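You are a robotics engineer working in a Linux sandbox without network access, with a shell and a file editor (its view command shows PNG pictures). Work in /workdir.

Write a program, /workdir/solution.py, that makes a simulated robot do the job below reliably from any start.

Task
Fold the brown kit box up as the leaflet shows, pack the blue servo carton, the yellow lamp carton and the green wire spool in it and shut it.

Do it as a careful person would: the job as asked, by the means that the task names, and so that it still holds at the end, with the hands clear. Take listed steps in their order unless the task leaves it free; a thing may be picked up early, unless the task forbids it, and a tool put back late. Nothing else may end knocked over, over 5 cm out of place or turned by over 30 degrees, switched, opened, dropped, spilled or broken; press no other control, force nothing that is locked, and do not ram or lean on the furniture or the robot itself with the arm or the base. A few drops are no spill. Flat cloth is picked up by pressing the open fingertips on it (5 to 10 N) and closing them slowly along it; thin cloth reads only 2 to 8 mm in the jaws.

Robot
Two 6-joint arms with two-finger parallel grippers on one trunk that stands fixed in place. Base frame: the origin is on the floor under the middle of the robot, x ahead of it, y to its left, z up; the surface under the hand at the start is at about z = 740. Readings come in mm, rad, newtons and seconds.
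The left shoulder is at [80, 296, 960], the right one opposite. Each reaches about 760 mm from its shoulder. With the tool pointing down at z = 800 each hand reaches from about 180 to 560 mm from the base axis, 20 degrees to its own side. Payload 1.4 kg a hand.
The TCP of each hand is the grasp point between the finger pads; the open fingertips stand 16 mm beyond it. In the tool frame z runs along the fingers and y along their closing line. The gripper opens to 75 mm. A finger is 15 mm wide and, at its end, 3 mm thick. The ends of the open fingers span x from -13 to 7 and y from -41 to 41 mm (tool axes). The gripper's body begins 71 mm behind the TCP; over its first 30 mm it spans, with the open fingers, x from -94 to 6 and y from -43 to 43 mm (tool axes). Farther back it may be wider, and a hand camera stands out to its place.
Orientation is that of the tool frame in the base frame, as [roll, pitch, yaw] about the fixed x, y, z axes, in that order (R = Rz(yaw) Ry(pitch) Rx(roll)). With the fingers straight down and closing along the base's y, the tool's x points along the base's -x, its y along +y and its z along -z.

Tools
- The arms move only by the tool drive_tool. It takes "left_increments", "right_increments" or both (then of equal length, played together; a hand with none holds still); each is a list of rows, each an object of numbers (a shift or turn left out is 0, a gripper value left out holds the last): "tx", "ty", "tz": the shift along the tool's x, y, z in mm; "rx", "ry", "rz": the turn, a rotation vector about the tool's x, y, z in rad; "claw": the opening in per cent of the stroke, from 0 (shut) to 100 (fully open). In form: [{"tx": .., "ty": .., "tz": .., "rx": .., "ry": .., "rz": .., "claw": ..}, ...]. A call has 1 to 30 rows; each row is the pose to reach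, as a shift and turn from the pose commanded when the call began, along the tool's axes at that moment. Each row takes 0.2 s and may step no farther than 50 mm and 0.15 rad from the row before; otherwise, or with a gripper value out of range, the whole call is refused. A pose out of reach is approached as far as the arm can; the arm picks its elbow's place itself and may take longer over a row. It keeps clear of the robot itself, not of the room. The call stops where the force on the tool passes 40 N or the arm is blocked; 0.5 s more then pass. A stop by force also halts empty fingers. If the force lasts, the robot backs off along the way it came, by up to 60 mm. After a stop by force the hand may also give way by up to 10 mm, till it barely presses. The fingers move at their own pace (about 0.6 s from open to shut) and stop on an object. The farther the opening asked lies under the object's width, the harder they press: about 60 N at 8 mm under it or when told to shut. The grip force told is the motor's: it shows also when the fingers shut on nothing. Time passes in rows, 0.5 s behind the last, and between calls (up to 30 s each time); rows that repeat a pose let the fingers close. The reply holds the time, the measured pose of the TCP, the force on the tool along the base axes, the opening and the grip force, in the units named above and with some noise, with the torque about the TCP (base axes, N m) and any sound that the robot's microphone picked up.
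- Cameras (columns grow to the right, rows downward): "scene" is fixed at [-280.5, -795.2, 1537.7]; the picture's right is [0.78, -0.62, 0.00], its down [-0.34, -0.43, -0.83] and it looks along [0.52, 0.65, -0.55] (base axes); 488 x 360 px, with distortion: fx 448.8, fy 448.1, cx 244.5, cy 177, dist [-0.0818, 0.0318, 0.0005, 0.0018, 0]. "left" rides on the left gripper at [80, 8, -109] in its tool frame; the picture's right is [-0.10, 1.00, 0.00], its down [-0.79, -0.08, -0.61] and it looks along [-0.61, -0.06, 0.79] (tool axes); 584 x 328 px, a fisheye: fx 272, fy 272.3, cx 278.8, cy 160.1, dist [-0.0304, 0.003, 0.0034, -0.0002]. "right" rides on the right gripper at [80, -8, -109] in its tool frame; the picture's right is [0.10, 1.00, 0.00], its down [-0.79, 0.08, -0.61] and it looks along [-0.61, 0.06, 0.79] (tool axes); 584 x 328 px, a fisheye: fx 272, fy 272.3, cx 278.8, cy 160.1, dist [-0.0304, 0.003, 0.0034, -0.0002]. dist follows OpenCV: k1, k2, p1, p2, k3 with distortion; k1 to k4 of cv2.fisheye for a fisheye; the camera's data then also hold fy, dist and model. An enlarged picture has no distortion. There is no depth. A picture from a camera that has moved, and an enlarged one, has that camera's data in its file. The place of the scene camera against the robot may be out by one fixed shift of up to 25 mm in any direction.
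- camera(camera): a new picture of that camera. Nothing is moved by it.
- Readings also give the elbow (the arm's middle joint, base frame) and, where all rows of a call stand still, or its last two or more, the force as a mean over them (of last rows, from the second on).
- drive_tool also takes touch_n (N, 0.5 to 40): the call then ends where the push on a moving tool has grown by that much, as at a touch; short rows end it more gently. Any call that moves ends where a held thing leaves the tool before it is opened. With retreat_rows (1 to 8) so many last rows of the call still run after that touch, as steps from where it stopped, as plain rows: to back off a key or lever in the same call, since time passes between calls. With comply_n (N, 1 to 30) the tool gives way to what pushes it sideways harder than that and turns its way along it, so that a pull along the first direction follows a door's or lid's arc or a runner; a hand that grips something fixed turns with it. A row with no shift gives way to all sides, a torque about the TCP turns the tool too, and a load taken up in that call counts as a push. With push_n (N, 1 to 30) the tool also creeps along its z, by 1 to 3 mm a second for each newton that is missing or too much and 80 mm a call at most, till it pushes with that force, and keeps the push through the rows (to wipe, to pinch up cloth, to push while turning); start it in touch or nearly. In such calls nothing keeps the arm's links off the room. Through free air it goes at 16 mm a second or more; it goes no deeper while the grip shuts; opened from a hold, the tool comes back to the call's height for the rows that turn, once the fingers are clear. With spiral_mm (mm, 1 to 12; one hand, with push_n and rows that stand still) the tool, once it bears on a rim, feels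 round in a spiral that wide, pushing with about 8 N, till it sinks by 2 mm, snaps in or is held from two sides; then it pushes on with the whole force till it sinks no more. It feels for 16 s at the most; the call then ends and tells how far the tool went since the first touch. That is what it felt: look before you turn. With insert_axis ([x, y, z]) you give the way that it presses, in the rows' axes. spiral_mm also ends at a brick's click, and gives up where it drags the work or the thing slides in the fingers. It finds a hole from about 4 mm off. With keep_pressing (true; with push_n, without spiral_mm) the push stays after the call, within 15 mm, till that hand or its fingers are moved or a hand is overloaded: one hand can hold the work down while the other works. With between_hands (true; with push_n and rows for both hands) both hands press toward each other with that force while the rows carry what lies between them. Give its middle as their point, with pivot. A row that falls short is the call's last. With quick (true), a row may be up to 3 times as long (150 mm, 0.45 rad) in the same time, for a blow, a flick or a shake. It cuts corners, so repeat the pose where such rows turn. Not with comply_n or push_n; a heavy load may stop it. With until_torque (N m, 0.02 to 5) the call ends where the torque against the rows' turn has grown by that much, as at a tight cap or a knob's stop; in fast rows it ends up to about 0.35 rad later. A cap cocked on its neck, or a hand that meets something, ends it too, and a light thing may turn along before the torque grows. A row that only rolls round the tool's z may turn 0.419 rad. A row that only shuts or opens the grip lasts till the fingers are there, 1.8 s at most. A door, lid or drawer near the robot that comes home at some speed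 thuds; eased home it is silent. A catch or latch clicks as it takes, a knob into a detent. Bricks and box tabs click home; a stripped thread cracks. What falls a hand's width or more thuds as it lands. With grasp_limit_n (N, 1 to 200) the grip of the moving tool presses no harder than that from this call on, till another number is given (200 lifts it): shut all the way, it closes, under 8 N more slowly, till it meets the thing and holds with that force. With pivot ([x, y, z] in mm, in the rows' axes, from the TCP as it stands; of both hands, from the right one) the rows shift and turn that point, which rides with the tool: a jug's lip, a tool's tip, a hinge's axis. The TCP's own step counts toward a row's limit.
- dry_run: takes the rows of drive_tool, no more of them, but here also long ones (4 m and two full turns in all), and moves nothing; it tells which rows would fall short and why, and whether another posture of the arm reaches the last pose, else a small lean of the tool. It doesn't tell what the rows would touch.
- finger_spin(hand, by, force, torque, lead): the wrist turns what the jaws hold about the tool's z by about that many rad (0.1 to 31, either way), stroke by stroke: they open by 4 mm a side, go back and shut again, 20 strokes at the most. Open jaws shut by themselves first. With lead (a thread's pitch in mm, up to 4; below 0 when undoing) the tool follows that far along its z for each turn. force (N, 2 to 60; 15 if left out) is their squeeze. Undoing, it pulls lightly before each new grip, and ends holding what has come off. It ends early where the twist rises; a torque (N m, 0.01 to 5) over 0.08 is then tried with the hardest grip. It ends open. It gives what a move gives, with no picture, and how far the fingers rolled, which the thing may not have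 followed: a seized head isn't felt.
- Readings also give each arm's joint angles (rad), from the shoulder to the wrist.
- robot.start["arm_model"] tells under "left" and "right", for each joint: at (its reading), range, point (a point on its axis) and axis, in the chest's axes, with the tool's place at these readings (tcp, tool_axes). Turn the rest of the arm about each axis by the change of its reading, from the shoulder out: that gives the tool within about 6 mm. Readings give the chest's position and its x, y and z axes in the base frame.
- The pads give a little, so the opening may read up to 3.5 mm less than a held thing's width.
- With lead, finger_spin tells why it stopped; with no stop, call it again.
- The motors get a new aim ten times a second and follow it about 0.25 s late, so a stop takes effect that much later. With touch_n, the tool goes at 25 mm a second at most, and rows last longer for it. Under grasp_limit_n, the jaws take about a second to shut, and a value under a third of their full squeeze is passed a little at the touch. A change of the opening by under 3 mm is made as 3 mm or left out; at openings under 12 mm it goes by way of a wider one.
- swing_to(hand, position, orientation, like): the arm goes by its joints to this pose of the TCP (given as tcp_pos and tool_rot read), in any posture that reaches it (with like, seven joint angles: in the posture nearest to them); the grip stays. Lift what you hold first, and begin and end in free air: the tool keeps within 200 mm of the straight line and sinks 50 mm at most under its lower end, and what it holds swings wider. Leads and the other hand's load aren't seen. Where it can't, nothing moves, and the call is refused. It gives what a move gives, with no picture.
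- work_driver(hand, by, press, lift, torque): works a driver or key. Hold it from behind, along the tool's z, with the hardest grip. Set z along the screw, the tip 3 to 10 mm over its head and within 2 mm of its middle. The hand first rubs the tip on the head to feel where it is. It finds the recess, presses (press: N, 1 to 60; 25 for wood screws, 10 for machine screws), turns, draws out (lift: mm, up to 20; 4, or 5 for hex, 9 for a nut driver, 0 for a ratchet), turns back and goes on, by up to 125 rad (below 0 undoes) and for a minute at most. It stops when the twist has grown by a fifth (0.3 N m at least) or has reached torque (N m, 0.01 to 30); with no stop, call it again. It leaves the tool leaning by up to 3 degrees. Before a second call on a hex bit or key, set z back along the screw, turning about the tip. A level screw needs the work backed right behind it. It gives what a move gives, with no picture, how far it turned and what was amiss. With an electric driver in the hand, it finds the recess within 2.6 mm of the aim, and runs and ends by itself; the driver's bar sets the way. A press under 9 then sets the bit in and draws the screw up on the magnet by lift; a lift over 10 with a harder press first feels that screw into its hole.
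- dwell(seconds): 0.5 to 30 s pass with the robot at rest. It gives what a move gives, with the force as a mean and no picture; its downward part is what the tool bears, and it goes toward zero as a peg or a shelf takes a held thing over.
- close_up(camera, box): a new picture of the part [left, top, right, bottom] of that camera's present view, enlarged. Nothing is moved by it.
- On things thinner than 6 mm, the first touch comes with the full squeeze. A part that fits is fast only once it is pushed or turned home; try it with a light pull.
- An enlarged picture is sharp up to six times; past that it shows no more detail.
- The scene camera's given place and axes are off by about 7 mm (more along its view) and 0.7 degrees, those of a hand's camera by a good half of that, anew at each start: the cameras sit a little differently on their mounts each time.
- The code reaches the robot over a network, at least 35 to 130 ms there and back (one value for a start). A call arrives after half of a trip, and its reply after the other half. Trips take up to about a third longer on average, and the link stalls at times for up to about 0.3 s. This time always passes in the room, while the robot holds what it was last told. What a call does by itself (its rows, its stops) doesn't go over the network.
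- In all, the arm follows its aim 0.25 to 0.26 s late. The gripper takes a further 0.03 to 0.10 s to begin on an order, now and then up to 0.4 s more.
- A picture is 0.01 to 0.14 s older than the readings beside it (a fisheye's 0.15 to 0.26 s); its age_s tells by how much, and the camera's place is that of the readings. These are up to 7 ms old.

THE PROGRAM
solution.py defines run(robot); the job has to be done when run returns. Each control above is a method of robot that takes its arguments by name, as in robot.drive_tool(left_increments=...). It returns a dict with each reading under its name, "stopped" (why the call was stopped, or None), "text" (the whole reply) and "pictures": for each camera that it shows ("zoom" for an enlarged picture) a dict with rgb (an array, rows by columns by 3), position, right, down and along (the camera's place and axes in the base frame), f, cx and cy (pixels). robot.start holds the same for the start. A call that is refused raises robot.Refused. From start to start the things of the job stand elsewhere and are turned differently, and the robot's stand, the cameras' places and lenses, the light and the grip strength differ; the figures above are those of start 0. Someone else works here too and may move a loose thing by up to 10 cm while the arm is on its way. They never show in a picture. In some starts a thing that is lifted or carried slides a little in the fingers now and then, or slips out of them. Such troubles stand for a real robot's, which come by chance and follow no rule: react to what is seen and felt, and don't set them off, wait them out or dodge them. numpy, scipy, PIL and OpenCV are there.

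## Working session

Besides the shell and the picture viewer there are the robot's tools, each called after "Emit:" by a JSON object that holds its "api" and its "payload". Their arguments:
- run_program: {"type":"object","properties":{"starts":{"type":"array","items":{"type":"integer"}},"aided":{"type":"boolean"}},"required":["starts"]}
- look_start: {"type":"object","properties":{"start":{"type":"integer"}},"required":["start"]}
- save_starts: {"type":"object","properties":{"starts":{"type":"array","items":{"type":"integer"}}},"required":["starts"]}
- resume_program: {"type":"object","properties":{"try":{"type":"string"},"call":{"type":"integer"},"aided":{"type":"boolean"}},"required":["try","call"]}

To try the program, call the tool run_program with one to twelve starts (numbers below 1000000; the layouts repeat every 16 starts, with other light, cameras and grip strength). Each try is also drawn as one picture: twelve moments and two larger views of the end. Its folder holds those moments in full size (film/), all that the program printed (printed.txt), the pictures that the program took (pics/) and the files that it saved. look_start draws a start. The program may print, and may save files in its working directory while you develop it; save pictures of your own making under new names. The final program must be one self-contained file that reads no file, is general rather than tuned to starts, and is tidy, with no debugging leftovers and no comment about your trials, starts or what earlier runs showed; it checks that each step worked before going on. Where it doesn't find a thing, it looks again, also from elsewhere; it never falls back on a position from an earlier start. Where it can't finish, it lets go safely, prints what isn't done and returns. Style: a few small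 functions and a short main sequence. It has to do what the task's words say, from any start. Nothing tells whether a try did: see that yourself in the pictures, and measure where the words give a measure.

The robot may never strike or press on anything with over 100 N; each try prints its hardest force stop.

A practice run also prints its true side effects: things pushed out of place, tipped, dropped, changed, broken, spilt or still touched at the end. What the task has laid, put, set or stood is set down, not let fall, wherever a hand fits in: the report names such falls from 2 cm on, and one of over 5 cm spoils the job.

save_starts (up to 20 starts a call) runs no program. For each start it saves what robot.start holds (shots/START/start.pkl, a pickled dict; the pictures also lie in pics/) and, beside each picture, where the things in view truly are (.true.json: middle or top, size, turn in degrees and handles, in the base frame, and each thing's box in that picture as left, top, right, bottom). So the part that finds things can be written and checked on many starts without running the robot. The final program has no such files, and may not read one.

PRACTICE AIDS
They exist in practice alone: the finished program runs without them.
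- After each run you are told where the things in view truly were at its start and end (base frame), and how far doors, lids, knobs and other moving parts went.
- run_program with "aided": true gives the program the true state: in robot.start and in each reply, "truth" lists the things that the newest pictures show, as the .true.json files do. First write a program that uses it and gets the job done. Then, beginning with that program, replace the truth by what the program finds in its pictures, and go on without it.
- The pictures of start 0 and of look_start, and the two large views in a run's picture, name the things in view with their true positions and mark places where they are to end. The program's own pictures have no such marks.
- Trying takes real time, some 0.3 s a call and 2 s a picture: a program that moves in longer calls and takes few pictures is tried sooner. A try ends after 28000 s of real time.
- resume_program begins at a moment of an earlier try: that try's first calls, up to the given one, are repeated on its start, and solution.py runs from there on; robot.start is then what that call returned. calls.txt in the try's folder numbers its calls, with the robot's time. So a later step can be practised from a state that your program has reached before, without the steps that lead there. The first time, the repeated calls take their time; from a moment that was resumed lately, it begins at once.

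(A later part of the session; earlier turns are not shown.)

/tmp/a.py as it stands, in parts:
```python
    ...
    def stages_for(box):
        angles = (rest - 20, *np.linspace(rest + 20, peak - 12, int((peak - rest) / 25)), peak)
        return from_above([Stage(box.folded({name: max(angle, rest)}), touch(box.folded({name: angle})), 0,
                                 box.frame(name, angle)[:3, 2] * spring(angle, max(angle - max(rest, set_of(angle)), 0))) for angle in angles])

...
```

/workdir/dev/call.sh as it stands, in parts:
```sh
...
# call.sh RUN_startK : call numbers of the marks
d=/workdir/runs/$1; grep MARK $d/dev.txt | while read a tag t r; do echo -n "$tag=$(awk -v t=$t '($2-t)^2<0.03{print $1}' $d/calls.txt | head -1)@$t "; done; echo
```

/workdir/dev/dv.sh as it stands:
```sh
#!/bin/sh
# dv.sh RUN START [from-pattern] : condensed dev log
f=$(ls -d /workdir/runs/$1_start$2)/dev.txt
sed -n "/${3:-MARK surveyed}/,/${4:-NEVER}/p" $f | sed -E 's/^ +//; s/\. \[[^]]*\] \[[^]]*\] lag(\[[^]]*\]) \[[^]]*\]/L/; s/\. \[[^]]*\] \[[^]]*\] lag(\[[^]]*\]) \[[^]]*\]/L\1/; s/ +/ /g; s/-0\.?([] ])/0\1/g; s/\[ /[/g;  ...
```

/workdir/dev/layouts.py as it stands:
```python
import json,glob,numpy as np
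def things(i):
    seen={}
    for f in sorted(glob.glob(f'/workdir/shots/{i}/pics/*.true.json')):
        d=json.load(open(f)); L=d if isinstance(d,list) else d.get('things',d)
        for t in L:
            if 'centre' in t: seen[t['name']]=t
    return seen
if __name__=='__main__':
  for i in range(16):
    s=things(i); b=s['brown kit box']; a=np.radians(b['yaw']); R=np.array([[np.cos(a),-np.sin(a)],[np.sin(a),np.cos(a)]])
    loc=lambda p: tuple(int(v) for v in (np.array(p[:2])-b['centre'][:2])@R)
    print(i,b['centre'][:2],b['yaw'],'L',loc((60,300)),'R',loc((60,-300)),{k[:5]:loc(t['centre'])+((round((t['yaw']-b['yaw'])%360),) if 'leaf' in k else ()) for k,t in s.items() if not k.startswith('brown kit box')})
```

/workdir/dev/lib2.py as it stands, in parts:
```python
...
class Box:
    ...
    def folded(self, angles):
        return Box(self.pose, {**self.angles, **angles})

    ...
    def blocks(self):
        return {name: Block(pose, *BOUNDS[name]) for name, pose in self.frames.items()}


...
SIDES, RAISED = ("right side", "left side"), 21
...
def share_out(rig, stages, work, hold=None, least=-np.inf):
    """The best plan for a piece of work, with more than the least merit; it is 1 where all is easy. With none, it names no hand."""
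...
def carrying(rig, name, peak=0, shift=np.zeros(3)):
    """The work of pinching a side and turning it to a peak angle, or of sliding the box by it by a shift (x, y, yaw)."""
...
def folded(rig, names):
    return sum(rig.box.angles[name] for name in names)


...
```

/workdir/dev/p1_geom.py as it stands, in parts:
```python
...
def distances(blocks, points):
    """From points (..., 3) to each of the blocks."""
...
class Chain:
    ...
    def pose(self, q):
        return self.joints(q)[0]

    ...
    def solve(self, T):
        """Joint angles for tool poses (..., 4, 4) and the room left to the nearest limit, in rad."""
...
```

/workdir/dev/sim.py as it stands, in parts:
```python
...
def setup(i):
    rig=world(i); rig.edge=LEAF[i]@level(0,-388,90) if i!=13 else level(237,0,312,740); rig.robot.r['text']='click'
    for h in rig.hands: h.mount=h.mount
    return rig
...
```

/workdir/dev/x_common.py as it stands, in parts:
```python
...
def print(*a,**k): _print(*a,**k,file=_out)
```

```bash
cd /workdir/runs; for r in 059_start0 059_start3 059_start2 059_start10 067_start0 067_start3 067_start9 067_start10 067_start7; do awk '/^PUSH .* side 147/{p=1; printf "\n%s %s: ", FILENAME, $2} /held/{if(p)printf "%s", $0; p=0} p&&/work/{printf "%s", $0} p&&/lag/{sub(/.*lag/,""); sub(/\] \[[^]]*\]/,"]"); printf "%s;", $0}' $r/dev.txt | tr -s ' ' | sed -E 's/\/dev.txt//; s/([0-9])\.[0-9]*([] ])/\1\2/g'| cut -c1-330; done
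```

```text
059_start0 right: work left [[-0.0, -1.0, -0], [-0.34, 0.0, -0], [138.97, -1.0, 32]][-1 -1 -0] ;[-0 0 0] ;[ 5 -0 -0] rs78;[4 0 1] rs107;[1 0 0] rs132;[ 0 -0 -1] rs141 rfe-11 rbe-11; . held rs144 rfe-22 rbe-22
059_start0 left: work right [[0.4, -0.81, 0], [0.43, -0.25, -0], [-140.51, 3.19, 31]][-0 -1 0] ;[-2 -1 2 ] ;[-4 -1 1] ls77;[-5 -1 2] ls110;[-6 -3 2] ls111;[-0 -3 1] ls135;[ 1 -1 0] ls142 lfe-15 lbe-15; . held ls144 lfe-20 lbe-20

059_start3 right: work left [[-0.06, -0.97, -0], [-0.43, 0.25, -0], [138.39, -4.97, 34]][-0 0 0] ;[-0 0 0] ;[2 0 2] rs76;[1 0 2] rs105;[-0 0 0] rs130;[-2 -0 -1] rs140 rfe-10 rbe-10; . held rs144 rfe-21 rbe-21
059_start3 left: work right [[0.03, 0.98, -0], [0.3, -0.17, -0], [-139.14, 3.72, 30]][-1 0 -1] ;[-1 -2 1] ;[-6 -2 4] ls79;[-5 -2 1] ls78;[-2 0 2] ls106;[ 0 -1 2] ls134;[ 2 -0 -0] ls140 lfe-11 lbe-11; . held ls142 lfe-17 lbe-17

059_start2 right: work right [[0.03, 0.98, 0], [-0.3, 0.17, -0], [139.0, -1.75, 31]][-0 -0 0] ;[-0 -0 0] ;[ 6 0 -2] rs80;[ 5 2 -3 ] rs78;[ 4 -0 0] rs109;[2 1 1] rs134;[-0 0 -0] rs142 rfe-12 rbe-12; . held rs143 rfe-20 rbe-20
059_start2 left: work right [[0.87, -0.0, 0], [0.5, 0.0, -0], [-141.1, -0.0, 26]][ 0 -1 -0] ;[ 1 0 -1] ;[-1 -1 -1] ls69;[-7 -1 -0] ls109;[-6 -2 -0] ls110;[ 0 -4 2] ls136 lbe-2;[ 3 -1 0] ls144 lfe-19 lbe-19; . held ls147 lfe-29 lbe-29

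059_start10 right: work left [[-0.0, 1.0, 0], [-0.34, 0.0, -0], [139.01, 1.0, 32]][-0 -0 -0] ;[-0 0 0] ;[ 4 2 -0] rs80;[ 7 1 -1] rs112;[ 8 0 -3] rs113;[ 5 0 -3] rs135;[ 5 0 -3] rs135;[ 4 0 -4] rs143 rfe-17 rbe-17; . held rs147 rfe-28 rbe-28
059_start10 left: work right [[0.4, -0.81, 0], [0.43, -0.25, -0], [-140.46, 3.19, 31]][-0 -0 1] ;[-1 -0 0] ;[-4 -1 3] ls77;[-7 -3 -0] ls112;[-8 -4 -0 ] ls114;[-2 -3 -0] ls135;[-1 -3 -1] ls144 lfe-18 lbe-18; . held ls147 lfe-29 lbe-29

067_start0 right: work left [[-0.0, -1.0, -0], [-0.5, 0.0, -0], [140.27, -1.0, 30]][-1 0 -0] ;[-1 -0 0] ;[ 2 -1 0] rs72;[ 3 -2 1] rs104;[ 2 -2 1] rs134;[-0 -2 -1] rs141 rfe-12 rbe-12; . held rs144 rfe-22 rbe-22
067_start0 left: work right [[0.4, -0.81, 0], [0.43, -0.25, -0], [-140.6, 3.19, 30]][-1 -0 0] ;[-3 -1 2] ;[-3 -2 3] ls75;[-6 -3 0] ls111;[-7 -3 0] ls112;[-1 -2 -0] ls135;[-0 -3 0] ls144 lfe-18 lbe-18; . held ls148 lfe-33 lbe-33

067_start3 right: work left [[-0.06, -0.97, -0], [-0.43, 0.25, -0], [138.39, -4.97, 34]][0 0 0] ;[-0 0 0] ;[ 4 -0 -0] rs75;[4 0 0] rs105;[ 1 0 -1] rs129;[ 1 0 -3 ] rs140 rfe-10 rbe-10; . held rs144 rfe-21 rbe-21
067_start3 left: work right [[0.03, 0.98, -0], [0.3, -0.17, -0], [-138.99, 3.72, 31]][-0 -0 -0] ;[-1 -0 -0 ] ;[-7 -2 4] ls79;[-6 -1 1] ls77;[-2 -1 2] ls104;[ 1 -1 2] ls135;[ 3 -0 -0] ls141 lfe-12 lbe-12; . held ls143 lfe-18 lbe-18

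067_start9 right: work right [[-0.47, 0.87, 0], [-0.34, 0.0, -0], [138.3, 0.87, 36]][-1 -0 1 ] l0 rs53 ls1;[-0 0 1] l0 rs53 ls1;[2 0 0] l0 rs78 ls1;[ 4 1 -0] l0 rs106 ls1;[ 4 2 -0] l0 rs131 ls1;[ 3 2 -2] l0 rs141 rfe-13 rbe-13 ls1; . held l0 rs144 rfe-22 rbe-22 ls1
067_start9 left: work right [[0.81, -0.47, 0], [0.3, -0.17, -0], [-140.02, 2.27, 28]][-0 -0 0] ;[-1 -0 -0] ;[-4 -1 5] ls77;[-3 -1 4] ls76;[-6 -0 -3] ls112;[-8 -1 -2] ls116;[-2 -1 -1] ls136 lfe-3 lbe-3;[-0 -0 -2] ls146 lfe-23 lbe-23; . held ls156 lfe-63 lbe-63

067_start10 right: work left [[-0.0, 1.0, 0], [-0.34, 0.0, -0], [138.86, 1.0, 32]][-1 -2 1 ] ;[-1 -1 0] ;[ 4 2 -0] rs81;[ 8 2 -2] rs114;[ 8 2 -2] rs114;[ 4 1 -2] rs135;[ 2 1 -4] rs143 rfe-17 rbe-17; . held rs147 rfe-28 rbe-28
067_start10 left: work right [[0.06, 0.97, -0], [0.43, -0.25, -0], [-138.79, 4.97, 32]][-0 0 -1] ;[-1 0 0] ;[-4 -2 2] ls77;[-4 -2 4 ] ls110;[-4 -2 1] ls110;[ 0 -1 1] ls136;[ 2 -0 -1] ls143 lfe-17 lbe-17; . held ls147 lfe-28 lbe-28

067_start7 right: work left [[-0.0, 1.0, 0], [-0.34, 0.0, -0], [139.31, 1.0, 31]][ 2 0 -1] ;[ 0 -0 -0] ;[ 3 1 -0] rs79;[15 0 -7] rs88;[ 29 2 -14] ;[-0 3 7] ;[-1 11 20] ; . held 
067_start7 right: TROUBLE the work is out of reach
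067_start7 right: TROUBLE the work is out of reach
067_start7 right: TROUBLE the work is out of reach
067_start7 right: TROUBLE the work is out of reachTROUBLE folding the right side (the work is out of reach)
```

```bash
cd /workdir/dev; ./dv.sh 067 3 "MARK sides" | cut -c1-200 | grep -vE "^L" | tail -n +22 | head -90
```

```text
plan (351,-131,148) 0.89 left
see44 r t539 143/10 (353,-130,149) T (357,-125,149)  ;hold right [-34.4 31.3 2.9] [0.08, -0.15, -0.99]
see45 l t546 97/2 (353,-131,149) T (357,-125,149)  ;work left [[0.15, 0.87, 0.47], [-0.21, 0.5, -0.84], [128.21, -120.72, 40.82]]
see46 l t576 168/5 (352,-130,148) rs83 rfe-4 T (358,-125,149) 
PUSH right front ear
plan (352,-130,148) 0.95 left
see47 r t583 137/5 (352,-129,148) T (358,-125,149)  ;hold right [-47.6 42.8 2.8] [-0.18, 0.0, -0.98]
see48 l t589 103/2 (353,-131,148) T (358,-125,149)  ;work left [[0.15, 0.87, 0.48], [-0.21, 0.5, -0.84], [128.26, -120.42, 41.37]]
see49 l t622 260/19 (353,-131,147) rs83 rfe-4 T (358,-126,148) | amiss l
PUSH right front ear
plan (353,-131,147) 0.92 left
see50 r t629 161/10 (354,-130,148) T (358,-126,148)  ;hold right [-42.3 43.3 2.6] [-0.15, -0.09, -0.98]
see51 l t638 100/1 (355,-131,147) T (358,-126,148)  ;work left [[0.2, 0.86, 0.47], [-0.18, 0.5, -0.84], [128.97, -116.44, 44.84]]
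see52 l t664 244/11 (353,-130,147) rs73 rfe95 T (358,-126,148) 
PUSH right back ear
plan (353,-130,147) -inf None way [[343.0, -49.0, 199.0]]
SLIDE [-10. 81. 52.] right side left 0.6
see53 l t680 122/20 (355,-131,147) T (358,-126,148)  ;. pinched right side [24.8 54.3 1.4] [-0.02, 0.31, -0.95] w2 rs89 ;. carried w2 
see54 l t692 106/24 (342,-50,199) llw3 T (343,-46,199) | amiss lf
plan (342,-50,199) 0.19 right
see55 l t700 143/14 (338,-52,198) T (343,-46,199)  ;hold left [12.8 -42.6 3.] [-0.18, 0.29, -0.94]
see56 r t708 133/16 (339,-49,199) T (343,-46,199)  ;work right [[0.55, -0.66, 0.51], [-0.01, -0.61, -0.79], [142.78, 115.14, 40.2]]
see57 r t736 217/48 (338,-50,199) rs71 rbe96 T (343,-46,199) | amiss b
PUSH left front ear
plan (338,-50,199) 0.01 left
see58 r t749 146/16 (339,-50,199) T (343,-46,199)  ;hold right [-50.2 41.9 3.] [0.08, -0.14, -0.99]
see59 l t756 43/35 (342,-51,199) ls75 T (343,-46,199) ls70 | amiss l ;work left [[0.94, -0.22, 0.27], [0.35, 0.53, -0.77], [-131.73, -116.69, 37.24]]
see60 l t783 124/6 (336,-52,198) ls69 lfe96 T (343,-46,199) 
PUSH right side 95
plan (336,-52,198) -0.85 right way [[397.0, -106.0, 153.0]]
SLIDE [61. -54. -45.] right side left 0.84
see61 l t800 138/8 (339,-51,198) T (343,-46,199)  ;. pinched right side [10.2 17.8 -3.3] [-0.2, 0.07, -0.98] w2 rs78 ;. carried w2 
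see62 l t813 185/15 (393,-100,154) T (396,-96,155) 
plan (393,-100,154) 0.49 left
see63 r t825 109/16 (392,-100,154) T (396,-96,155)  ;hold right [-35.9 18.8 3.2] [0.08, -0.15, -0.99]
see64 l t833 147/12 (392,-101,154) T (396,-96,155)  ;work left [[0.47, -0.87, -0.17], [-0.34, 0.0, -0.94], [137.76, -0.87, 42.8]]
see65 l t846 198/6 (392,-101,154) rs83 T (396,-96,155) 
PUSH left side 95
plan (392,-101,154) 0.33 right
see66 l t854 129/9 (394,-102,154) T (396,-96,155)  ;hold left [60.4 -34.2 4.1] [0.01, -0.0, -1.0]
see67 r t862 138/5 (392,-100,154) T (396,-96,155)  ;work right [[0.49, -0.86, 0.15], [0.15, -0.09, -0.98], [-133.83, 0.53, 42.62]]
see68 r t884 124/4 (390,-100,155) ls85 T (396,-96,155) 
MARK ears 886.2 (390,-100,155) wt15 rs84 rfe94 rbe96 ls85 lfe95 lbe89
ROLL
plan (390,-100,155) 0.0 left
see69 r t902 162/11 (391,-101,154) T (396,-96,155)  ;hold right [-4.4 42.7 3.1] [-0.09, -0.15, -0.98]
see70 l t909 84/15 (390,-103,154) T (396,-96,155)  ;work left [[0.85, 0.35, -0.39], [-0.53, 0.57, -0.63], [18.39, -206.94, 27.44]]
SAYS 944.7 stopped in row 6 (left hand): the force on the tool passed its limit at 40 N (the readings are from after the stop); the commanded pose is now the measured one ;. eased 10 w3 stopped in row
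see71 l t962 189/54 (409,-97,155) fw98 wt89 iw89 rfe90 lfe90 T (414,-92,156) fw53 wt52 iw8 | amiss fw
apart [156.6 129.4]
see72 l t965 238/74 (409,-96,155) iw66 T (414,-92,156) wt52 iw8 | amiss iw l
apart [256.8 323.]
see73 l t969 248/44 (409,-97,155) iw69 T (414,-92,156) wt52 iw8 
MARK ears 970.1 (409,-97,155) fw53 wt48 iw69 rs84 rfe86 rbe96 ls85 lfe86 lbe89
ROLL
plan (409,-97,155) 0.1 left
see74 r t978 97/58 (412,-97,155) wt42 iw64 lfe89 T (414,-92,156) wt52 iw8 | amiss iw ;hold right [-61.3 26.3 12.4] [0.0, -0.2, -0.98]
see75 l t984 39/7 (407,-97,156) iw19 T (414,-92,156) wt52 iw8 ls71  ;work left [[0.85, 0.35, -0.39], [-0.53, 0.57, -0.63], [18.39, -206.94, 27.44]]
see76 l t1040 76/175 (406,-97,156) fw45 bw3 rs81 ls89 llw-3 T (383,-165,163) fw42 wt52 iw8 ls68 | amiss iw bw l rs rbe lbe llw
apart [-57.8 -29.]
see77 l t1045 86/131 (398,-104,161) fw95 wt89 iw90 rfe90 lfe89 T (383,-165,163) fw42 wt52 iw8 ls68 | amiss fw l rbe rlw
apart [-50.4 -49.6]
see78 l t1049 72/197 (410,-100,154) fw45 bw4 ls89 llw-3 T (383,-165,163) wt52 iw8 bw0 ls68 | amiss fw iw bw l rs rbe rlw lbe
apart [-104.8 -95.8]
see79 l t1053 58/158 (414,-99,154) fw88 wt90 iw90 bw3 rfe90 ls89 lfe90 T (383,-165,163) fw42 wt52 iw8 rs84 ls68 | amiss fw wt l rs rbe lbe
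apart [-141.6 -133.]
see80 l t1057 207/49 (377,-170,162) fw41 wt33 iw56 bw1 ls69 T (383,-165,163) wt53 iw8 | amiss l
PUSH left side 95
plan (377,-170,162) 0.28 right
see81 l t1066 15/138 (385,-176,160) l107 T (320,-193,80) fw86 iw2 l0 lfe96 | amiss iw lf rs rfe rlw ls lbe llw
SAYS 1072.0 stopped in row 12 (left hand): the arm was blocked; the commanded pose is now the measured one ;hold left [-60.9 12.2 79.9] [-0.54, 0.49, -0.68]
see82 r t1078 17/218 (366,-182,162) l138 T (338,-219,73) fw45 wt81 iw10 l0 lfe96 | amiss fw wt iw l rfe rlw ls lfe lbe llw ;work right [[-0.49, 0.86, -0.15], [0.15, -0.09, -0.98], [-141.81, 2.25, 36.2
SAYS 1083.1 stopped in row 6 (left hand): the arm was blocked; the commanded pose is now the measured one
TROUBLE a hand was stopped
see83 r t1084 20/183 (371,-168,164) bw3 l137 rs99 rlw-4 lfe75 T (346,-219,72) fw54 wt74 iw8 l0 rs84 rlw1 lfe96 | amiss fw iw l rlw ls lfe lbe llw
SAYS 1092.7 left hand out of reach, approached as far as the arm can: row 27 (row 27: joint 4 at its end (1 is at the shoulder); short by 20.0 mm and 0.087 rad)
see84 r t1100 0/0 (375,-177,163) l94 ls77 lfe91 T (306,-226,79) fw70 wt77 iw10 l0 ls71 lfe102 
see85 l t1113 18/139 (375,-175,161) bw6 l146 lf2 rbe97 rlw2 ls65 T (281,-248,74) fw44 wt57 iw8 bw-1 l0 rbe94 ls71 lfe96 | amiss fw wt iw bw rs rfe rlw ls lfe
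see86 l t1119 16/149 (380,-182,163) fw45 wt38 iw60 l141 T (281,-248,74) wt57 iw8 l0 rlw1 lfe96 | amiss iw bw l lf rs
see87 r t1132 7/121 (387,-168,163) bw-5 l130 lf-6 rlw2 llw1 T (281,-248,74) wt57 iw8 bw-1 l0 lf0 lfe96 | amiss iw l rfe rlw lfe
see88 r t1137 1/166 (377,-166,162) l103 T (281,-248,74) wt57 iw8 l0 lfe96 | amiss b wt iw bw rs rfe rbe rlw ls lfe lbe
TROUBLE the box cannot be made out
see89 r t1143 10/125 (381,-176,163) l142 T (281,-248,74) wt57 iw8 l0 lfe96 | amiss iw l rs rfe rbe lbe llw
see90 r t1151 14/87 (366,-169,159) iw53 bw3 l136 rs89 T (281,-248,74) wt57 iw8 bw-1 l0 rs84 lfe96 | amiss fw iw l lf rs rfe rlw llw
see91 l t1164 18/144 (371,-177,169) fw37 wt30 iw53 l145 lf-10 ls73 T (281,-248,74) fw44 wt57 iw8 l0 lf0 lfe96 | amiss iw lf rs rfe rbe ls lfe
see92 l t1169 15/162 (378,-179,163) l130 rs87 T (281,-248,74) wt57 iw8 l0 rlw1 lfe96 | amiss fw iw bw rs rfe rlw ls lfe
see93 r t1182 3/11 (375,-174,162) bw4 l88 ls72 T (281,-248,74) wt57 iw8 bw-1 l0 lfe96 | amiss lf
see94 r t1187 0/0 (385,-166,161) l100 rfe86 T (281,-248,74) wt57 iw8 l0 lfe96 
TROUBLE the box cannot be made out
MARK end 1190.4 (377,-170,162) fw41 wt33 iw56 rs84 rfe89 rbe95 ls69 lfe86 lbe89
```

```bash
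cd /workdir/runs; awk '/^ROLL/{n++} n==1' 067_start3/dev.txt | sed -n '5,45p' | sed -E 's/ +/ /g' | cut -c1-170; echo; for r in 065_start3 066_start3 059_start0; do echo $r;  awk '/^ROLL/{n++} n==1' $r/dev.txt | sed -n '5,42p' | sed -E 's/.*lag//; s/\] \[[^]]*\]/]/; s/ +/ /g' | tr '\n' ';' | cut -c1-1500; echo; done
```

```text
 see70 l t909 84/15 (390,-103,154) | true (396,-96,155) 
 work left [[0.85, 0.35, -0.39], [-0.53, 0.57, -0.63], [18.39, -206.94, 27.44]]
 . [0. 0. 0.] [0. 0. 0.] lag[-1.1 -0.7 2.2] [-0. -0. 0.] 
 . [0. 0. 0.] [ 0.1 -0.2 0.3] lag[-2.6 -1. 2.9] [ 0. -0. 0.] 
 . [0. 0. 0.] [ 0.1 -0.3 0.7] lag[2.2 8.3 0.9] [-0. 0.2 0.1] 
 . [0. 0. 0.] [-0.1 0.7 0.4] lag[2.2 8.1 1. ] [ 0.4 -0.4 -0.1] wt18
 . [0. 1.5 0.7] [-0.4 1.6 0.2] lag[ 5.5 -3.4 -7.7] [ 0.7 -0.1 -0.2] fw8 wt42 iw8
 . [0. 1.5 0.7] [-0. 1.2 -0.3] lag[ 4.5 -3.1 -6.4] [ 0.6 -0.2 -0.2] fw8 wt41 iw8
 . [0. 2. 1.] [ 0.3 0.8 -0.7] lag[0.7 1.1 2.9] [ 0.4 -0.2 -0.2] fw19 wt40 iw7
 . [0. 2. 1.] [ 0.7 0.7 -0.1] lag[-0.4 -0.6 -0.8] [ 0.6 -0. -0.2] w25 fw44 wt39 iw6
 . [0. 1.5 0. ] [ 0.6 0.7 -0.3] lag[-3.3 -2.2 0.4] [ 0.4 -0.1 -0.3] w50 fw67 wt36 iw6
 . [ 0. 1.5 -1.8] [ 0.2 0.6 -0.4] lag[-5.1 -2.6 4. ] [ 0.5 -0.2 -0.3] w46 fw87 wt33 iw4
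 . [ 0. 1.5 -1.8] [ 0. 0.3 -0.1] lag[-4.8 -2.7 3.8] [ 0.5 -0.2 -0.2] w46 fw87 wt32 iw4
 . [ 0. 2. -2.5] [-0.2 0. 0.2] lag[-4.9 1.7 5.4] [ 0.4 -0.1 -0.3] w44 fw91 wt33 iw4 rfe97
 . [ 0. 2. -2.5] [-0.7 0.5 0.4] lag[-4.9 1.7 5. ] [ 0.5 -0.3 -0.2] w43 fw91 wt33 iw4 rfe97
 . [ 0. 3.5 -3. ] [-1.3 0.9 0.4] lag[-5.4 5.3 6.1] [ 1.4 -0.4 -0.2] w43 fw92 wt41 iw4 rfe116 lfe116
 . [ 0. 3.5 -3. ] [-2.3 2.1 0.2] lag[-3. 3.5 4.6] [ 1.8 -0.8 -0.2] w43 fw93 wt40 iw4 rfe127 lfe119
 . [ 0. 5. -4.] [-2.8 2.7 0.3] lag[-0.6 -5.5 0.1] [ 2.5 -0.5 -0.3] w40 fw96 wt48 iw8 rs81 rfe140 ls78 lfe125
 . [ 0. 4. -6.] [-2.1 1.6 0.8] lag[ 0.6 -4.9 -0.2] [ 1.6 -0.7 0. ] w40 fw96 wt50 iw8 rs80 rfe143 ls76 lfe127
 . [-0. -0.5 -6. ] [-1.4 0.6 1.5] lag[ 0.9 -2.5 -3.5] [-0.1 0.3 0.2] w40 fw94 wt49 iw8 rs80 rfe113 ls76 lfe109
 . [-0. -1. -8.] [-1.5 0.4 1.1] lag[ -1.5 -1.7 -10.6] [ 0.4 -0.3 -0.1] w41 fw94 wt61 iw11 rs80 rfe116 ls80 lfe116
 . [-0. -1. -8.] [-3.5 1.5 -1.6] lag[ -0.5 -2.1 -10.2] [1.1 0.1 0. ] w41 fw94 wt62 iw11 rs80 rfe116 ls80 lfe116
 . [-0. -1. -9.] [-4.4 2.1 -3.5] lag[ -0.1 3.4 -20.2] [ 1.6 0.6 -0.6] w40 fw94 wt64 iw12 rs80 rfe120 ls81 lfe117
 . [-0. -1. -9.] [-3.7 1.9 -4.3] lag[ 0.7 6.2 -27.5] [ 0.5 -0.1 -0.2] w37 fw94 wt64 iw13 rs81 rfe120 ls82 lfe118
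 . [ 0. 0. -9.] [-3.3 1.6 -4.8] lag[ -1.6 3. -29. ] [ 0.3 -0.4 -0.2] w33 fw94 wt66 iw13 rs82 rfe121 lfe119
 . [ 0. 0. -9.] [-3.2 1.2 -5. ] lag[ -0.8 -4.3 -34.4] [ 0.3 -0.3 -0.2] w25 fw93 wt68 iw13 rfe122 lfe119
 . [ 0. 0. -6.] [-3.1 0.7 -5.1] lag[ 0.3 -8.3 -36.9] [ 0.2 -0.2 -0.1] w16 fw93 wt69 iw13 rfe122 lfe120
 . squeezed fw92 wt74 iw11 rfe122 lfe121
 . eased 13 fw92 wt77 iw10 rfe123 lfe121
 SAYS 944.7 stopped in row 6 (left hand): the force on the tool passed its limit at 40 N (the readings are from after the stop); the commanded pose is now the measured on
 . eased 10 w3 stopped in row 6 (left hand): fw89 wt81 iw7 rfe104 lfe105
 . eased 8 fw88 wt92 iw15 rs92 rfe99 ls92 lfe100
 . eased 6 fw88 wt91 iw20 rs92 rfe98 ls92
 see71 l t962 189/54 (409,-97,155) fw98 wt89 iw89 rfe90 lfe90 | true (414,-92,156) fw53 wt52 iw8 | amiss fw
 apart [156.6 129.4]
 see72 l t965 238/74 (409,-96,155) iw66 | true (414,-92,156) wt52 iw8 | amiss iw l
 apart [256.8 323. ]
 see73 l t969 248/44 (409,-97,155) iw69 | true (414,-92,156) wt52 iw8 
MARK ears 970.1 (409,-97,155) fw53 wt48 iw69 rs84 rfe86 rbe96 ls85 lfe86 lbe89

065_start3
 see3 l t783 127/16 (380,-83,163) | true (383,-78,164) ; plan (380,-83,163) -0.38 left way None; see4 r t797 186/6 (378,-82,164) | true (383,-78,164) ; hold right [-10.7 21.9 4.3]; see5 l t805 79/20 (376,-85,164) | true (383,-78,164) | amiss l; work left [[0.91, 0.27, -0.3], [-0.41, 0.61, -0.68], [-13.97, -207.14, 27.67]]; F t817 w41 fw84 wt50 iw12 rfe88 lfe91 s82.1 [-22. 18. 71.] [ 0.5 ; F t818 w41 fw91 wt49 iw11 rfe98 lfe99 s82.2 [-19. 24. 68.] [ 0.9 -0 ; F t819 w42 fw91 wt55 iw13 rfe99 lfe99 s82.2 [-19. 25. 65.] [ 1.1 -1 ; F t820 w42 fw88 wt60 iw15 rfe95 lfe94 s83.0 [-21. 22. 63.] [ 1.3 -1 ; F t822 w41 fw87 wt92 iw17 rfe93 lfe92 s90.3 [-20. 23. 47.] [ 1.1 -1 ; F t822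 w41 fw87 wt93 iw16 rfe92 lfe92 s90.4 [-20. 24. 47.] [ 1.2 -0 ; F t824 w41 fw89 wt98 iw29 rfe92 lfe92 s91.3 [-14. 32. 33.] [1.2 0.2 ; F t825 w41 fw89 wt98 iw28 rfe92 lfe92 s91.3 [-14. 33. 33.] [1.4 0.2 ; F t826 w37 fw89 wt98 iw34 rfe92 lfe91 s91.3 [-13. 34. 29.] [1.7 0. ; F t826 w36 fw89 wt98 iw35 rfe92 lfe91 s91.3 [-13. 32. 27.] [ 1.2 -0 ; F t828 w32 fw89 wt98 iw43 rfe91 lfe91 s91.3 [-11. 30. 24.] [0.9 0. ; F t828 w32 fw89 wt98 iw45 rfe91 lfe91 s91.3 [-13. 29. 22.] [0.1 0.1 ; F t829 w23 fw89 wt98 iw60 rfe91 lfe90 s91.3 [-12. 20. 19.] [-0.4 0 ; F t830 w25 fw89 wt98 iw59 rfe91 lfe90 s91.2 [-14. 21. 16.] [-1.1 0 ; F t832 w19 fw90 wt81 iw83 rfe90 lfe90 s88.7 [-14. 15. 17.] [-1.4 0 ; F t833 w19 fw90 wt82 iw83 rfe90 lfe90 s88.7 [-14. 15. 17.] [-2.1 0 ; F t835 w8 fw90 wt71 iw110 rfe90 lfe90 s88.4 [-14. 6. 16.] squeez

066_start3
 see1 l t725 86/40 (392,-140,163) | true (398,-132,163) | amiss l; work left [[0.85, 0.35, -0.39], [-0.53, 0.57, -0.63], [18.39, -206.94, 27.44]]; F t738 w44 fw76 wt52 iw13 rfe87 lfe91 s82.0 [ 7. 8. 73.] [ 0. ; F t738 w44 fw86 wt50 iw13 rfe90 lfe91 s82.0 [10. 18. 71.] [ 0.5 ; F t739 w41 fw91 wt47 iw12 rfe97 lfe99 s82.0 [11. 22. 69.] [ 1.1 -1 ; F t740 w41 fw91 wt54 iw14 rfe99 lfe101 s82.0 [10. 22. 65.] [ 1.2 -1 ; F t742 w38 fw90 wt59 iw15 rfe97 lfe97 s83.0 [ 9. 18. 62.] [ 1.5 -1 ; F t743 w36 fw90 wt75 iw18 rfe98 lfe97 s87.0 [11. 21. 55.] [ 1.4 ; SAYS 743.9 stopped in row 1 (left hand): the arm was blocked (hand on something outside); the commanded pose is now the measured one;TROUBLE a hand was stopped;MARK end 745.1 (392,-140,163) wt27 rs83 rfe80 rbe96 ls84 lfe91 lbe87;

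059_start0
 see59 l t654 122/8 (394,-86,197) | true (396,-86,197) ; work left [[0.98, -0.14, 0.15], [0.21, 0.65, -0.73], [-10.5, -207.31, 27.86]];[-2.2 -1.2 0.1] ;[-3.5 -0.4 0.6] ;[0.5 0. 0.4] wt28;[ 1. -3.6 -4.5] fw7 wt44 iw7;[0.7 0.8 3.2] fw17 wt44 iw7;[ 0.2 0.6 -0.8] w25 fw39 wt47 iw8;[-0.2 0.2 -2.6] w50 fw58 wt47 iw8;[-0.3 -1.6 -2.7] w46 fw74 wt49 iw8;[ 0. -1.4 -1.4] w44 fw81 wt50 iw9;[ 0.3 -4. -0. ] w44 fw91 wt47 iw8 lfe94;[ 0.4 -1. 1.1] w41 fw91 wt55 iw9 rfe99 lfe100;[ 0.4 -0.8 1.9] w41 fw91 wt59 iw10 rfe101 lfe103;[1.4 1.3 0.6] w41 fw90 wt63 iw11 rfe99 lfe97;[-0.1 9.5 -0.7] w41 fw91 wt71 iw16 rs86 rfe101 lfe99;[0.1 8.8 3.8] w41 fw91 wt83 iw14 rs89 rfe101 ls89 lfe99;[-0.1 11.2 -5.7] w40 fw91 wt86 iw16 rs90 rfe101 ls90 lfe99;[-0.6 12. -4. ] w40 fw91 wt89 iw17 rs91 rfe100 ls90 lfe98;[-0.5 -0.2 27.2] w37 fw90 wt97 iw47 rs91 ls91 lfe92;[ 0.4 0.9 25.6] w37 fw89 wt97 iw47 rs91 ls91 lfe92;[-2.5 1.7 21.6] w33 fw88 wt97 iw52 rs91 rfe90 ls91; SAYS 678.5 stopped in row 1 (left hand): the held thing left the tool; the commanded pose is now the measured one;[0. 0. 0.] w25 stopped in row 1 (left hand): fw89 wt93 iw67 rs91 rfe90 ls91;[ 1.4 -1.2 10. ] w18 fw89 wt77 iw92 rs88 rfe90 ls88; . squeezed w8 fw90 wt69 iw111 rs88 rfe90 ls88; . eased 13 w9 fw90 wt71 iw109 rs88 rfe90 ls88; . eased 10 w9 fw90 wt74 iw106 rs88 rfe90 ls88; . eased 8 w9 fw90 wt74 iw106 rs88 rfe90 ls88; . eased 6 w9 fw90 wt76 iw104 rs89 rfe90 ls89; see60 l t701 161/44 (395,-85,197) fw148 rs89 ls88 | true (397,-89,197) fw90 wt77 i
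```

```bash
cd /workdir; cd dev; for i in 5 8 12; do cat sim_$i.txt | cut -c1-110 | head -14; echo; done; python3 top.py
```

```text
PRY right side
  plan (356,-89,171) 0.88 right way None
  along 0.0 lean -6 side -1 tilt 42
PRY right side
  plan (356,-89,171) 0.88 right way None
  along 0.0 lean -6 side -1 tilt 42
PRY right side
  plan (356,-89,171) 0.89 right way None
  along 0.0 lean -6 side -1 tilt 42
TURN right side
  plan (356,-89,171) -inf None way [[381.0, -53.0, 168.0]]
TROUBLE the box cannot be slid
TURN right side
  plan (356,-89,171) -inf None way [[392.0, -64.0, 169.0]]

PRY right side
  plan (351,-79,173) 0.89 right way None
  along 0.0 lean -6 side -1 tilt 42
PRY right side
  plan (351,-79,173) 0.89 right way None
  along 0.0 lean -6 side -1 tilt 42
PRY right side
  plan (351,-79,173) 0.9 right way None
  along 0.0 lean -6 side -1 tilt 42
TURN right side
  plan (351,-79,173) -inf None way [[381.0, -53.0, 168.0]]
TROUBLE the box cannot be slid
TURN right side
  plan (351,-79,173) -inf None way [[323.0, -19.0, 87.0]]

PRY right side
  plan (358,-133,194) 0.61 left way None
  along -19.333333333333336 lean 24 side 1 tilt 42
PRY right side
  plan (358,-133,194) 0.61 left way None
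  along -19.333333333333336 lean 24 side 1 tilt 42
PRY right side
  plan (358,-133,194) 0.61 left way None
  along -19.333333333333336 lean 24 side 1 tilt 42
TURN right side
  plan (358,-133,194) -inf None way [[358.0, -156.0, 143.0]]
TROUBLE the box cannot be slid
TURN right side
  plan (358,-133,194) -inf None way [[316.0, -250.0, 105.0]]
```

View /workdir/v/a.png

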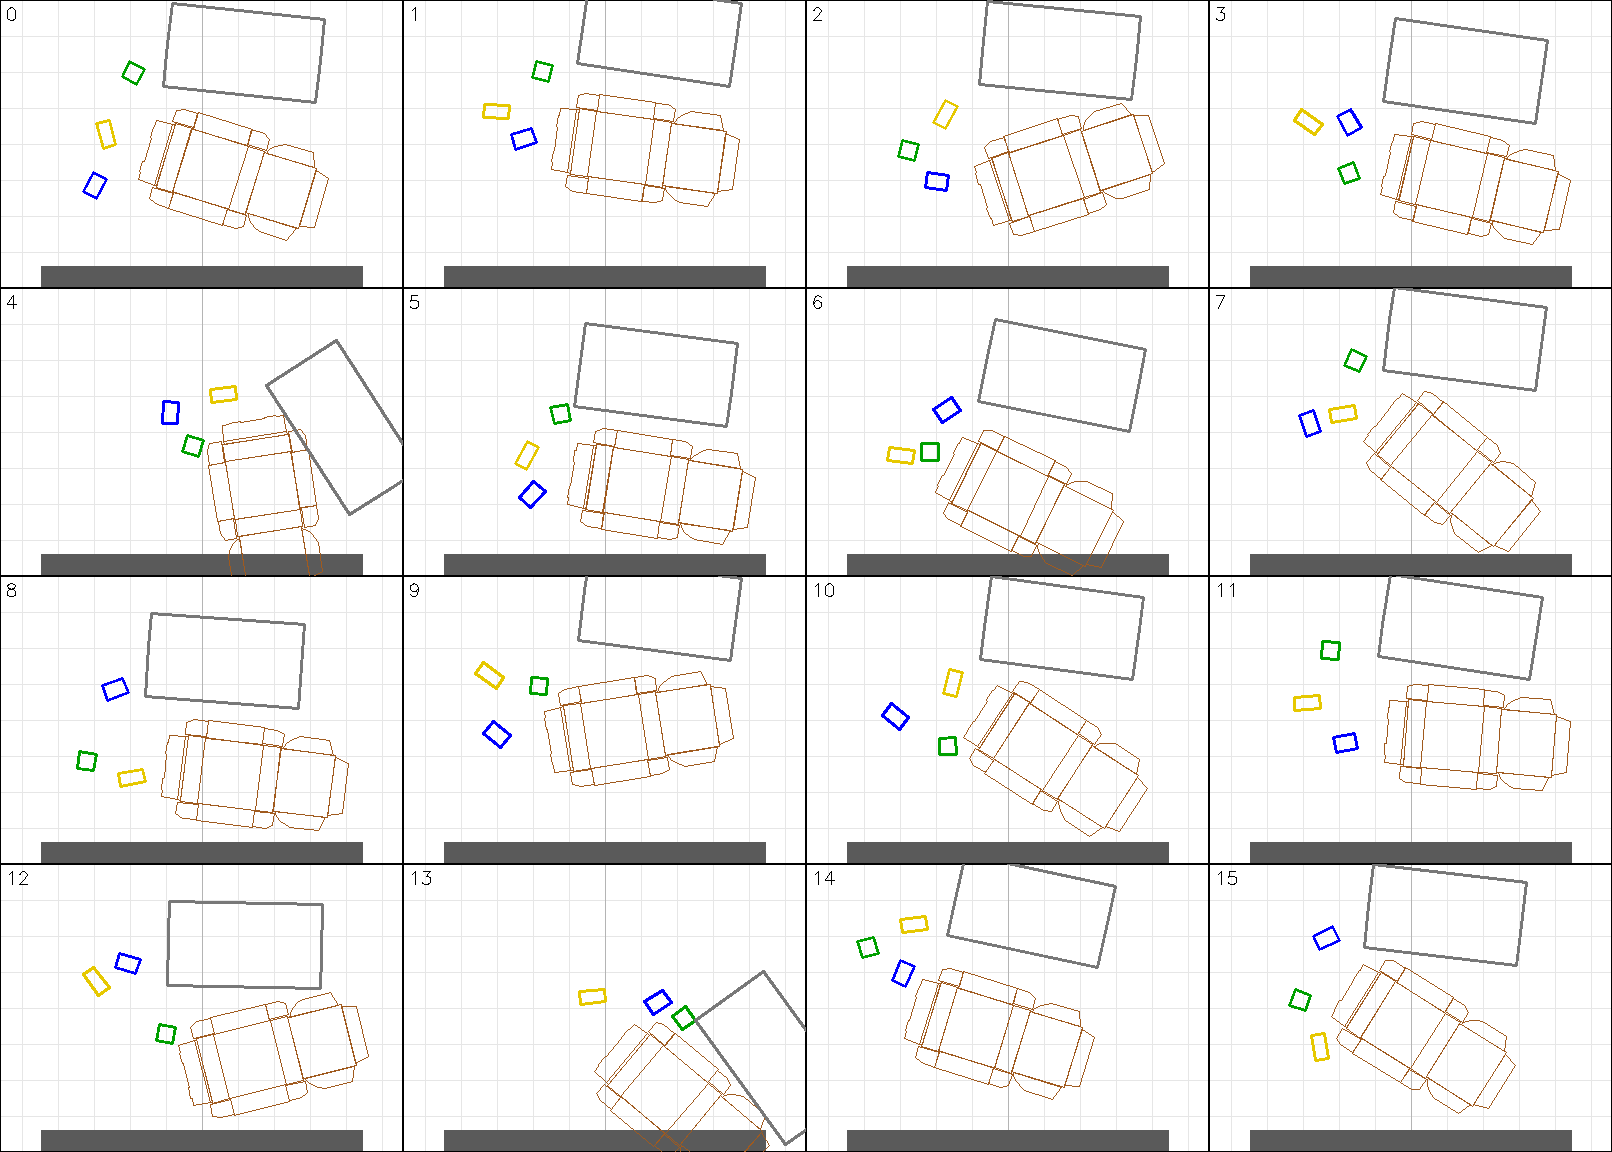

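```bash
cd /workdir/dev; export OMP_NUM_THREADS=1; cat > t30.py <<'E'
from sim import *
for i in (5,8,12,2,4,13,1,6):
    rig=setup(i); b0=rig.box; out=f'{i}'
    for name in SIDES:
        out+=f' | {name[0]}'
        for rest in (23,27,31,36,42):
            rig.box=b0.folded({name:rest}); w=carrying(rig,name,115); p=share_out(rig,w.stages_for(rig.box),w)
            w=carrying(rig,name,100); q=share_out(rig,w.stages_for(rig.box),w)
            out+=f' {p.merit:.1f}/{q.merit:.1f}'
    print(out)
    if i in(5,8,12):
      for name in SIDES:
        rig.box=b0.folded({name:25}); w=carrying(rig,name,115); st=w.stages_for(rig.box)
        for h in rig.hands:
            q,room=h.chain.solve(np.stack([s.pose for s in st],1)); ok=(room>0)&(q[...,2]<2.55)
            line=f'   {name} {h.side} n={len(ok)} reach {ok.sum(0)} all {ok.all(1).sum()}'
            k=ok.all(1)
            if k.any():
              for s in st:
                balls=h.chain.balls(s.pose[k],s.width)[:,:-3]; blocks={**s.box.blocks(),**rig.things}
                d=distances(blocks.values(),balls[...,:3])-balls[...,3:]; d[:,:10,[n in w.touched for n in blocks]]=99
                m=d.min(1); best=m.min(1).argmax(); line+=f' {list(blocks)[m[best].argmin()][:7]}{m[best].min():.0f}'
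            print(line)
E
python3 t30.py
```

```text
5 | r -inf/-inf -inf/-inf -inf/-inf -inf/-inf -inf/-inf | l -inf/-inf -inf/-inf -inf/-inf -inf/-inf -inf/-inf
   right side left n=252 reach [ 95 100  98  92  76  55 102 102  95] all 49 shelf-17 shelf-9 shelf10 shelf28 base35 base30 shelf-5 shelf-5 shelf-15
   right side right n=252 reach [102  94  95 113 125 144  95  95 101] all 87 shelf-8 shelf2 shelf17 shelf35 base34 base30 shelf1 shelf2 shelf-10
   left side left n=283 reach [  0   0   3  27  78 127   0   0   0] all 0
   left side right n=283 reach [ 29  45  48 152 157 157  61  61  19] all 10 leaflet11 left li-16 left li6 left li8 left li11 lid9 left ba-14 left ba-14 leaflet-12
8 | r -inf/-inf -inf/-inf -inf/-inf -inf/-inf -inf/-inf | l -inf/-inf -inf/-inf -inf/-inf -inf/-inf -inf/-inf
   right side left n=252 reach [ 94 100  98  94  77  58 101 101  93] all 54 shelf-17 shelf-14 shelf5 shelf25 base35 base30 shelf-9 shelf-9 shelf-17
   right side right n=252 reach [102  94  95 113 125 144  95  95 101] all 86 shelf-16 shelf-2 right f17 base31 base34 base30 shelf-2 shelf0 shelf-17
   left side left n=283 reach [  0   3   5  41  86 124   1   1   0] all 0
   left side right n=283 reach [ 28  45  46 151 157 157  61  61  18] all 9 leaflet17 table-13 left li6 left li8 left li11 lid9 leaflet-5 leaflet-5 leaflet-5
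12 | r -inf/-inf -inf/-inf -inf/-inf -inf/-inf -inf/-inf | l -inf/-inf -inf/-inf -inf/-inf -1.3/-inf -0.8/-inf
   right side left n=252 reach [53 57 57 58 52 40 58 58 55] all 40 shelf-12 shelf1 shelf19 right b34 base35 base30 shelf-0 shelf-0 shelf-12
   right side right n=252 reach [ 17  16  22  96 237 247  20  20  24] all 14 shelf24 table-17 shelf-1 shelf18 right f20 right f20 right l-7 right l-13 right p16
   left side left n=283 reach [ 4  6  8 26 46 72  7  7  3] all 3 leaflet36 green w-6 left fr1 left fr1 left fr1 left fr1 left fr1 left fr9 leaflet47
   left side right n=283 reach [  0   7  17 260 275 266   0   0   0] all 0
2 | r -0.7/-1.0 -0.3/-1.0 0.2/-0.1 0.4/0.4 0.5/0.5 | l -inf/-inf -inf/-inf -inf/-inf -1.0/-inf -0.6/-inf
4 | r -0.6/-1.0 -0.0/-0.2 0.2/0.0 0.4/0.5 0.6/0.6 | l -0.9/-inf -0.4/-inf -0.1/-inf 0.1/-inf 0.2/-inf
13 | r -inf/-inf -inf/-inf -inf/-inf -inf/-inf -inf/-inf | l -0.7/-0.9 -0.1/-0.4 0.1/-0.3 0.2/0.1 0.4/0.3
1 | r -0.5/-0.1 -0.2/0.3 0.2/0.5 0.3/0.7 0.4/0.8 | l -inf/-inf -inf/-inf -inf/-inf -inf/-inf -inf/-inf
6 | r -inf/-inf -inf/-inf -inf/-inf -inf/-inf -inf/-inf | l -0.6/-inf -0.1/-0.5 0.3/-0.1 0.4/0.3 0.5/0.4
```

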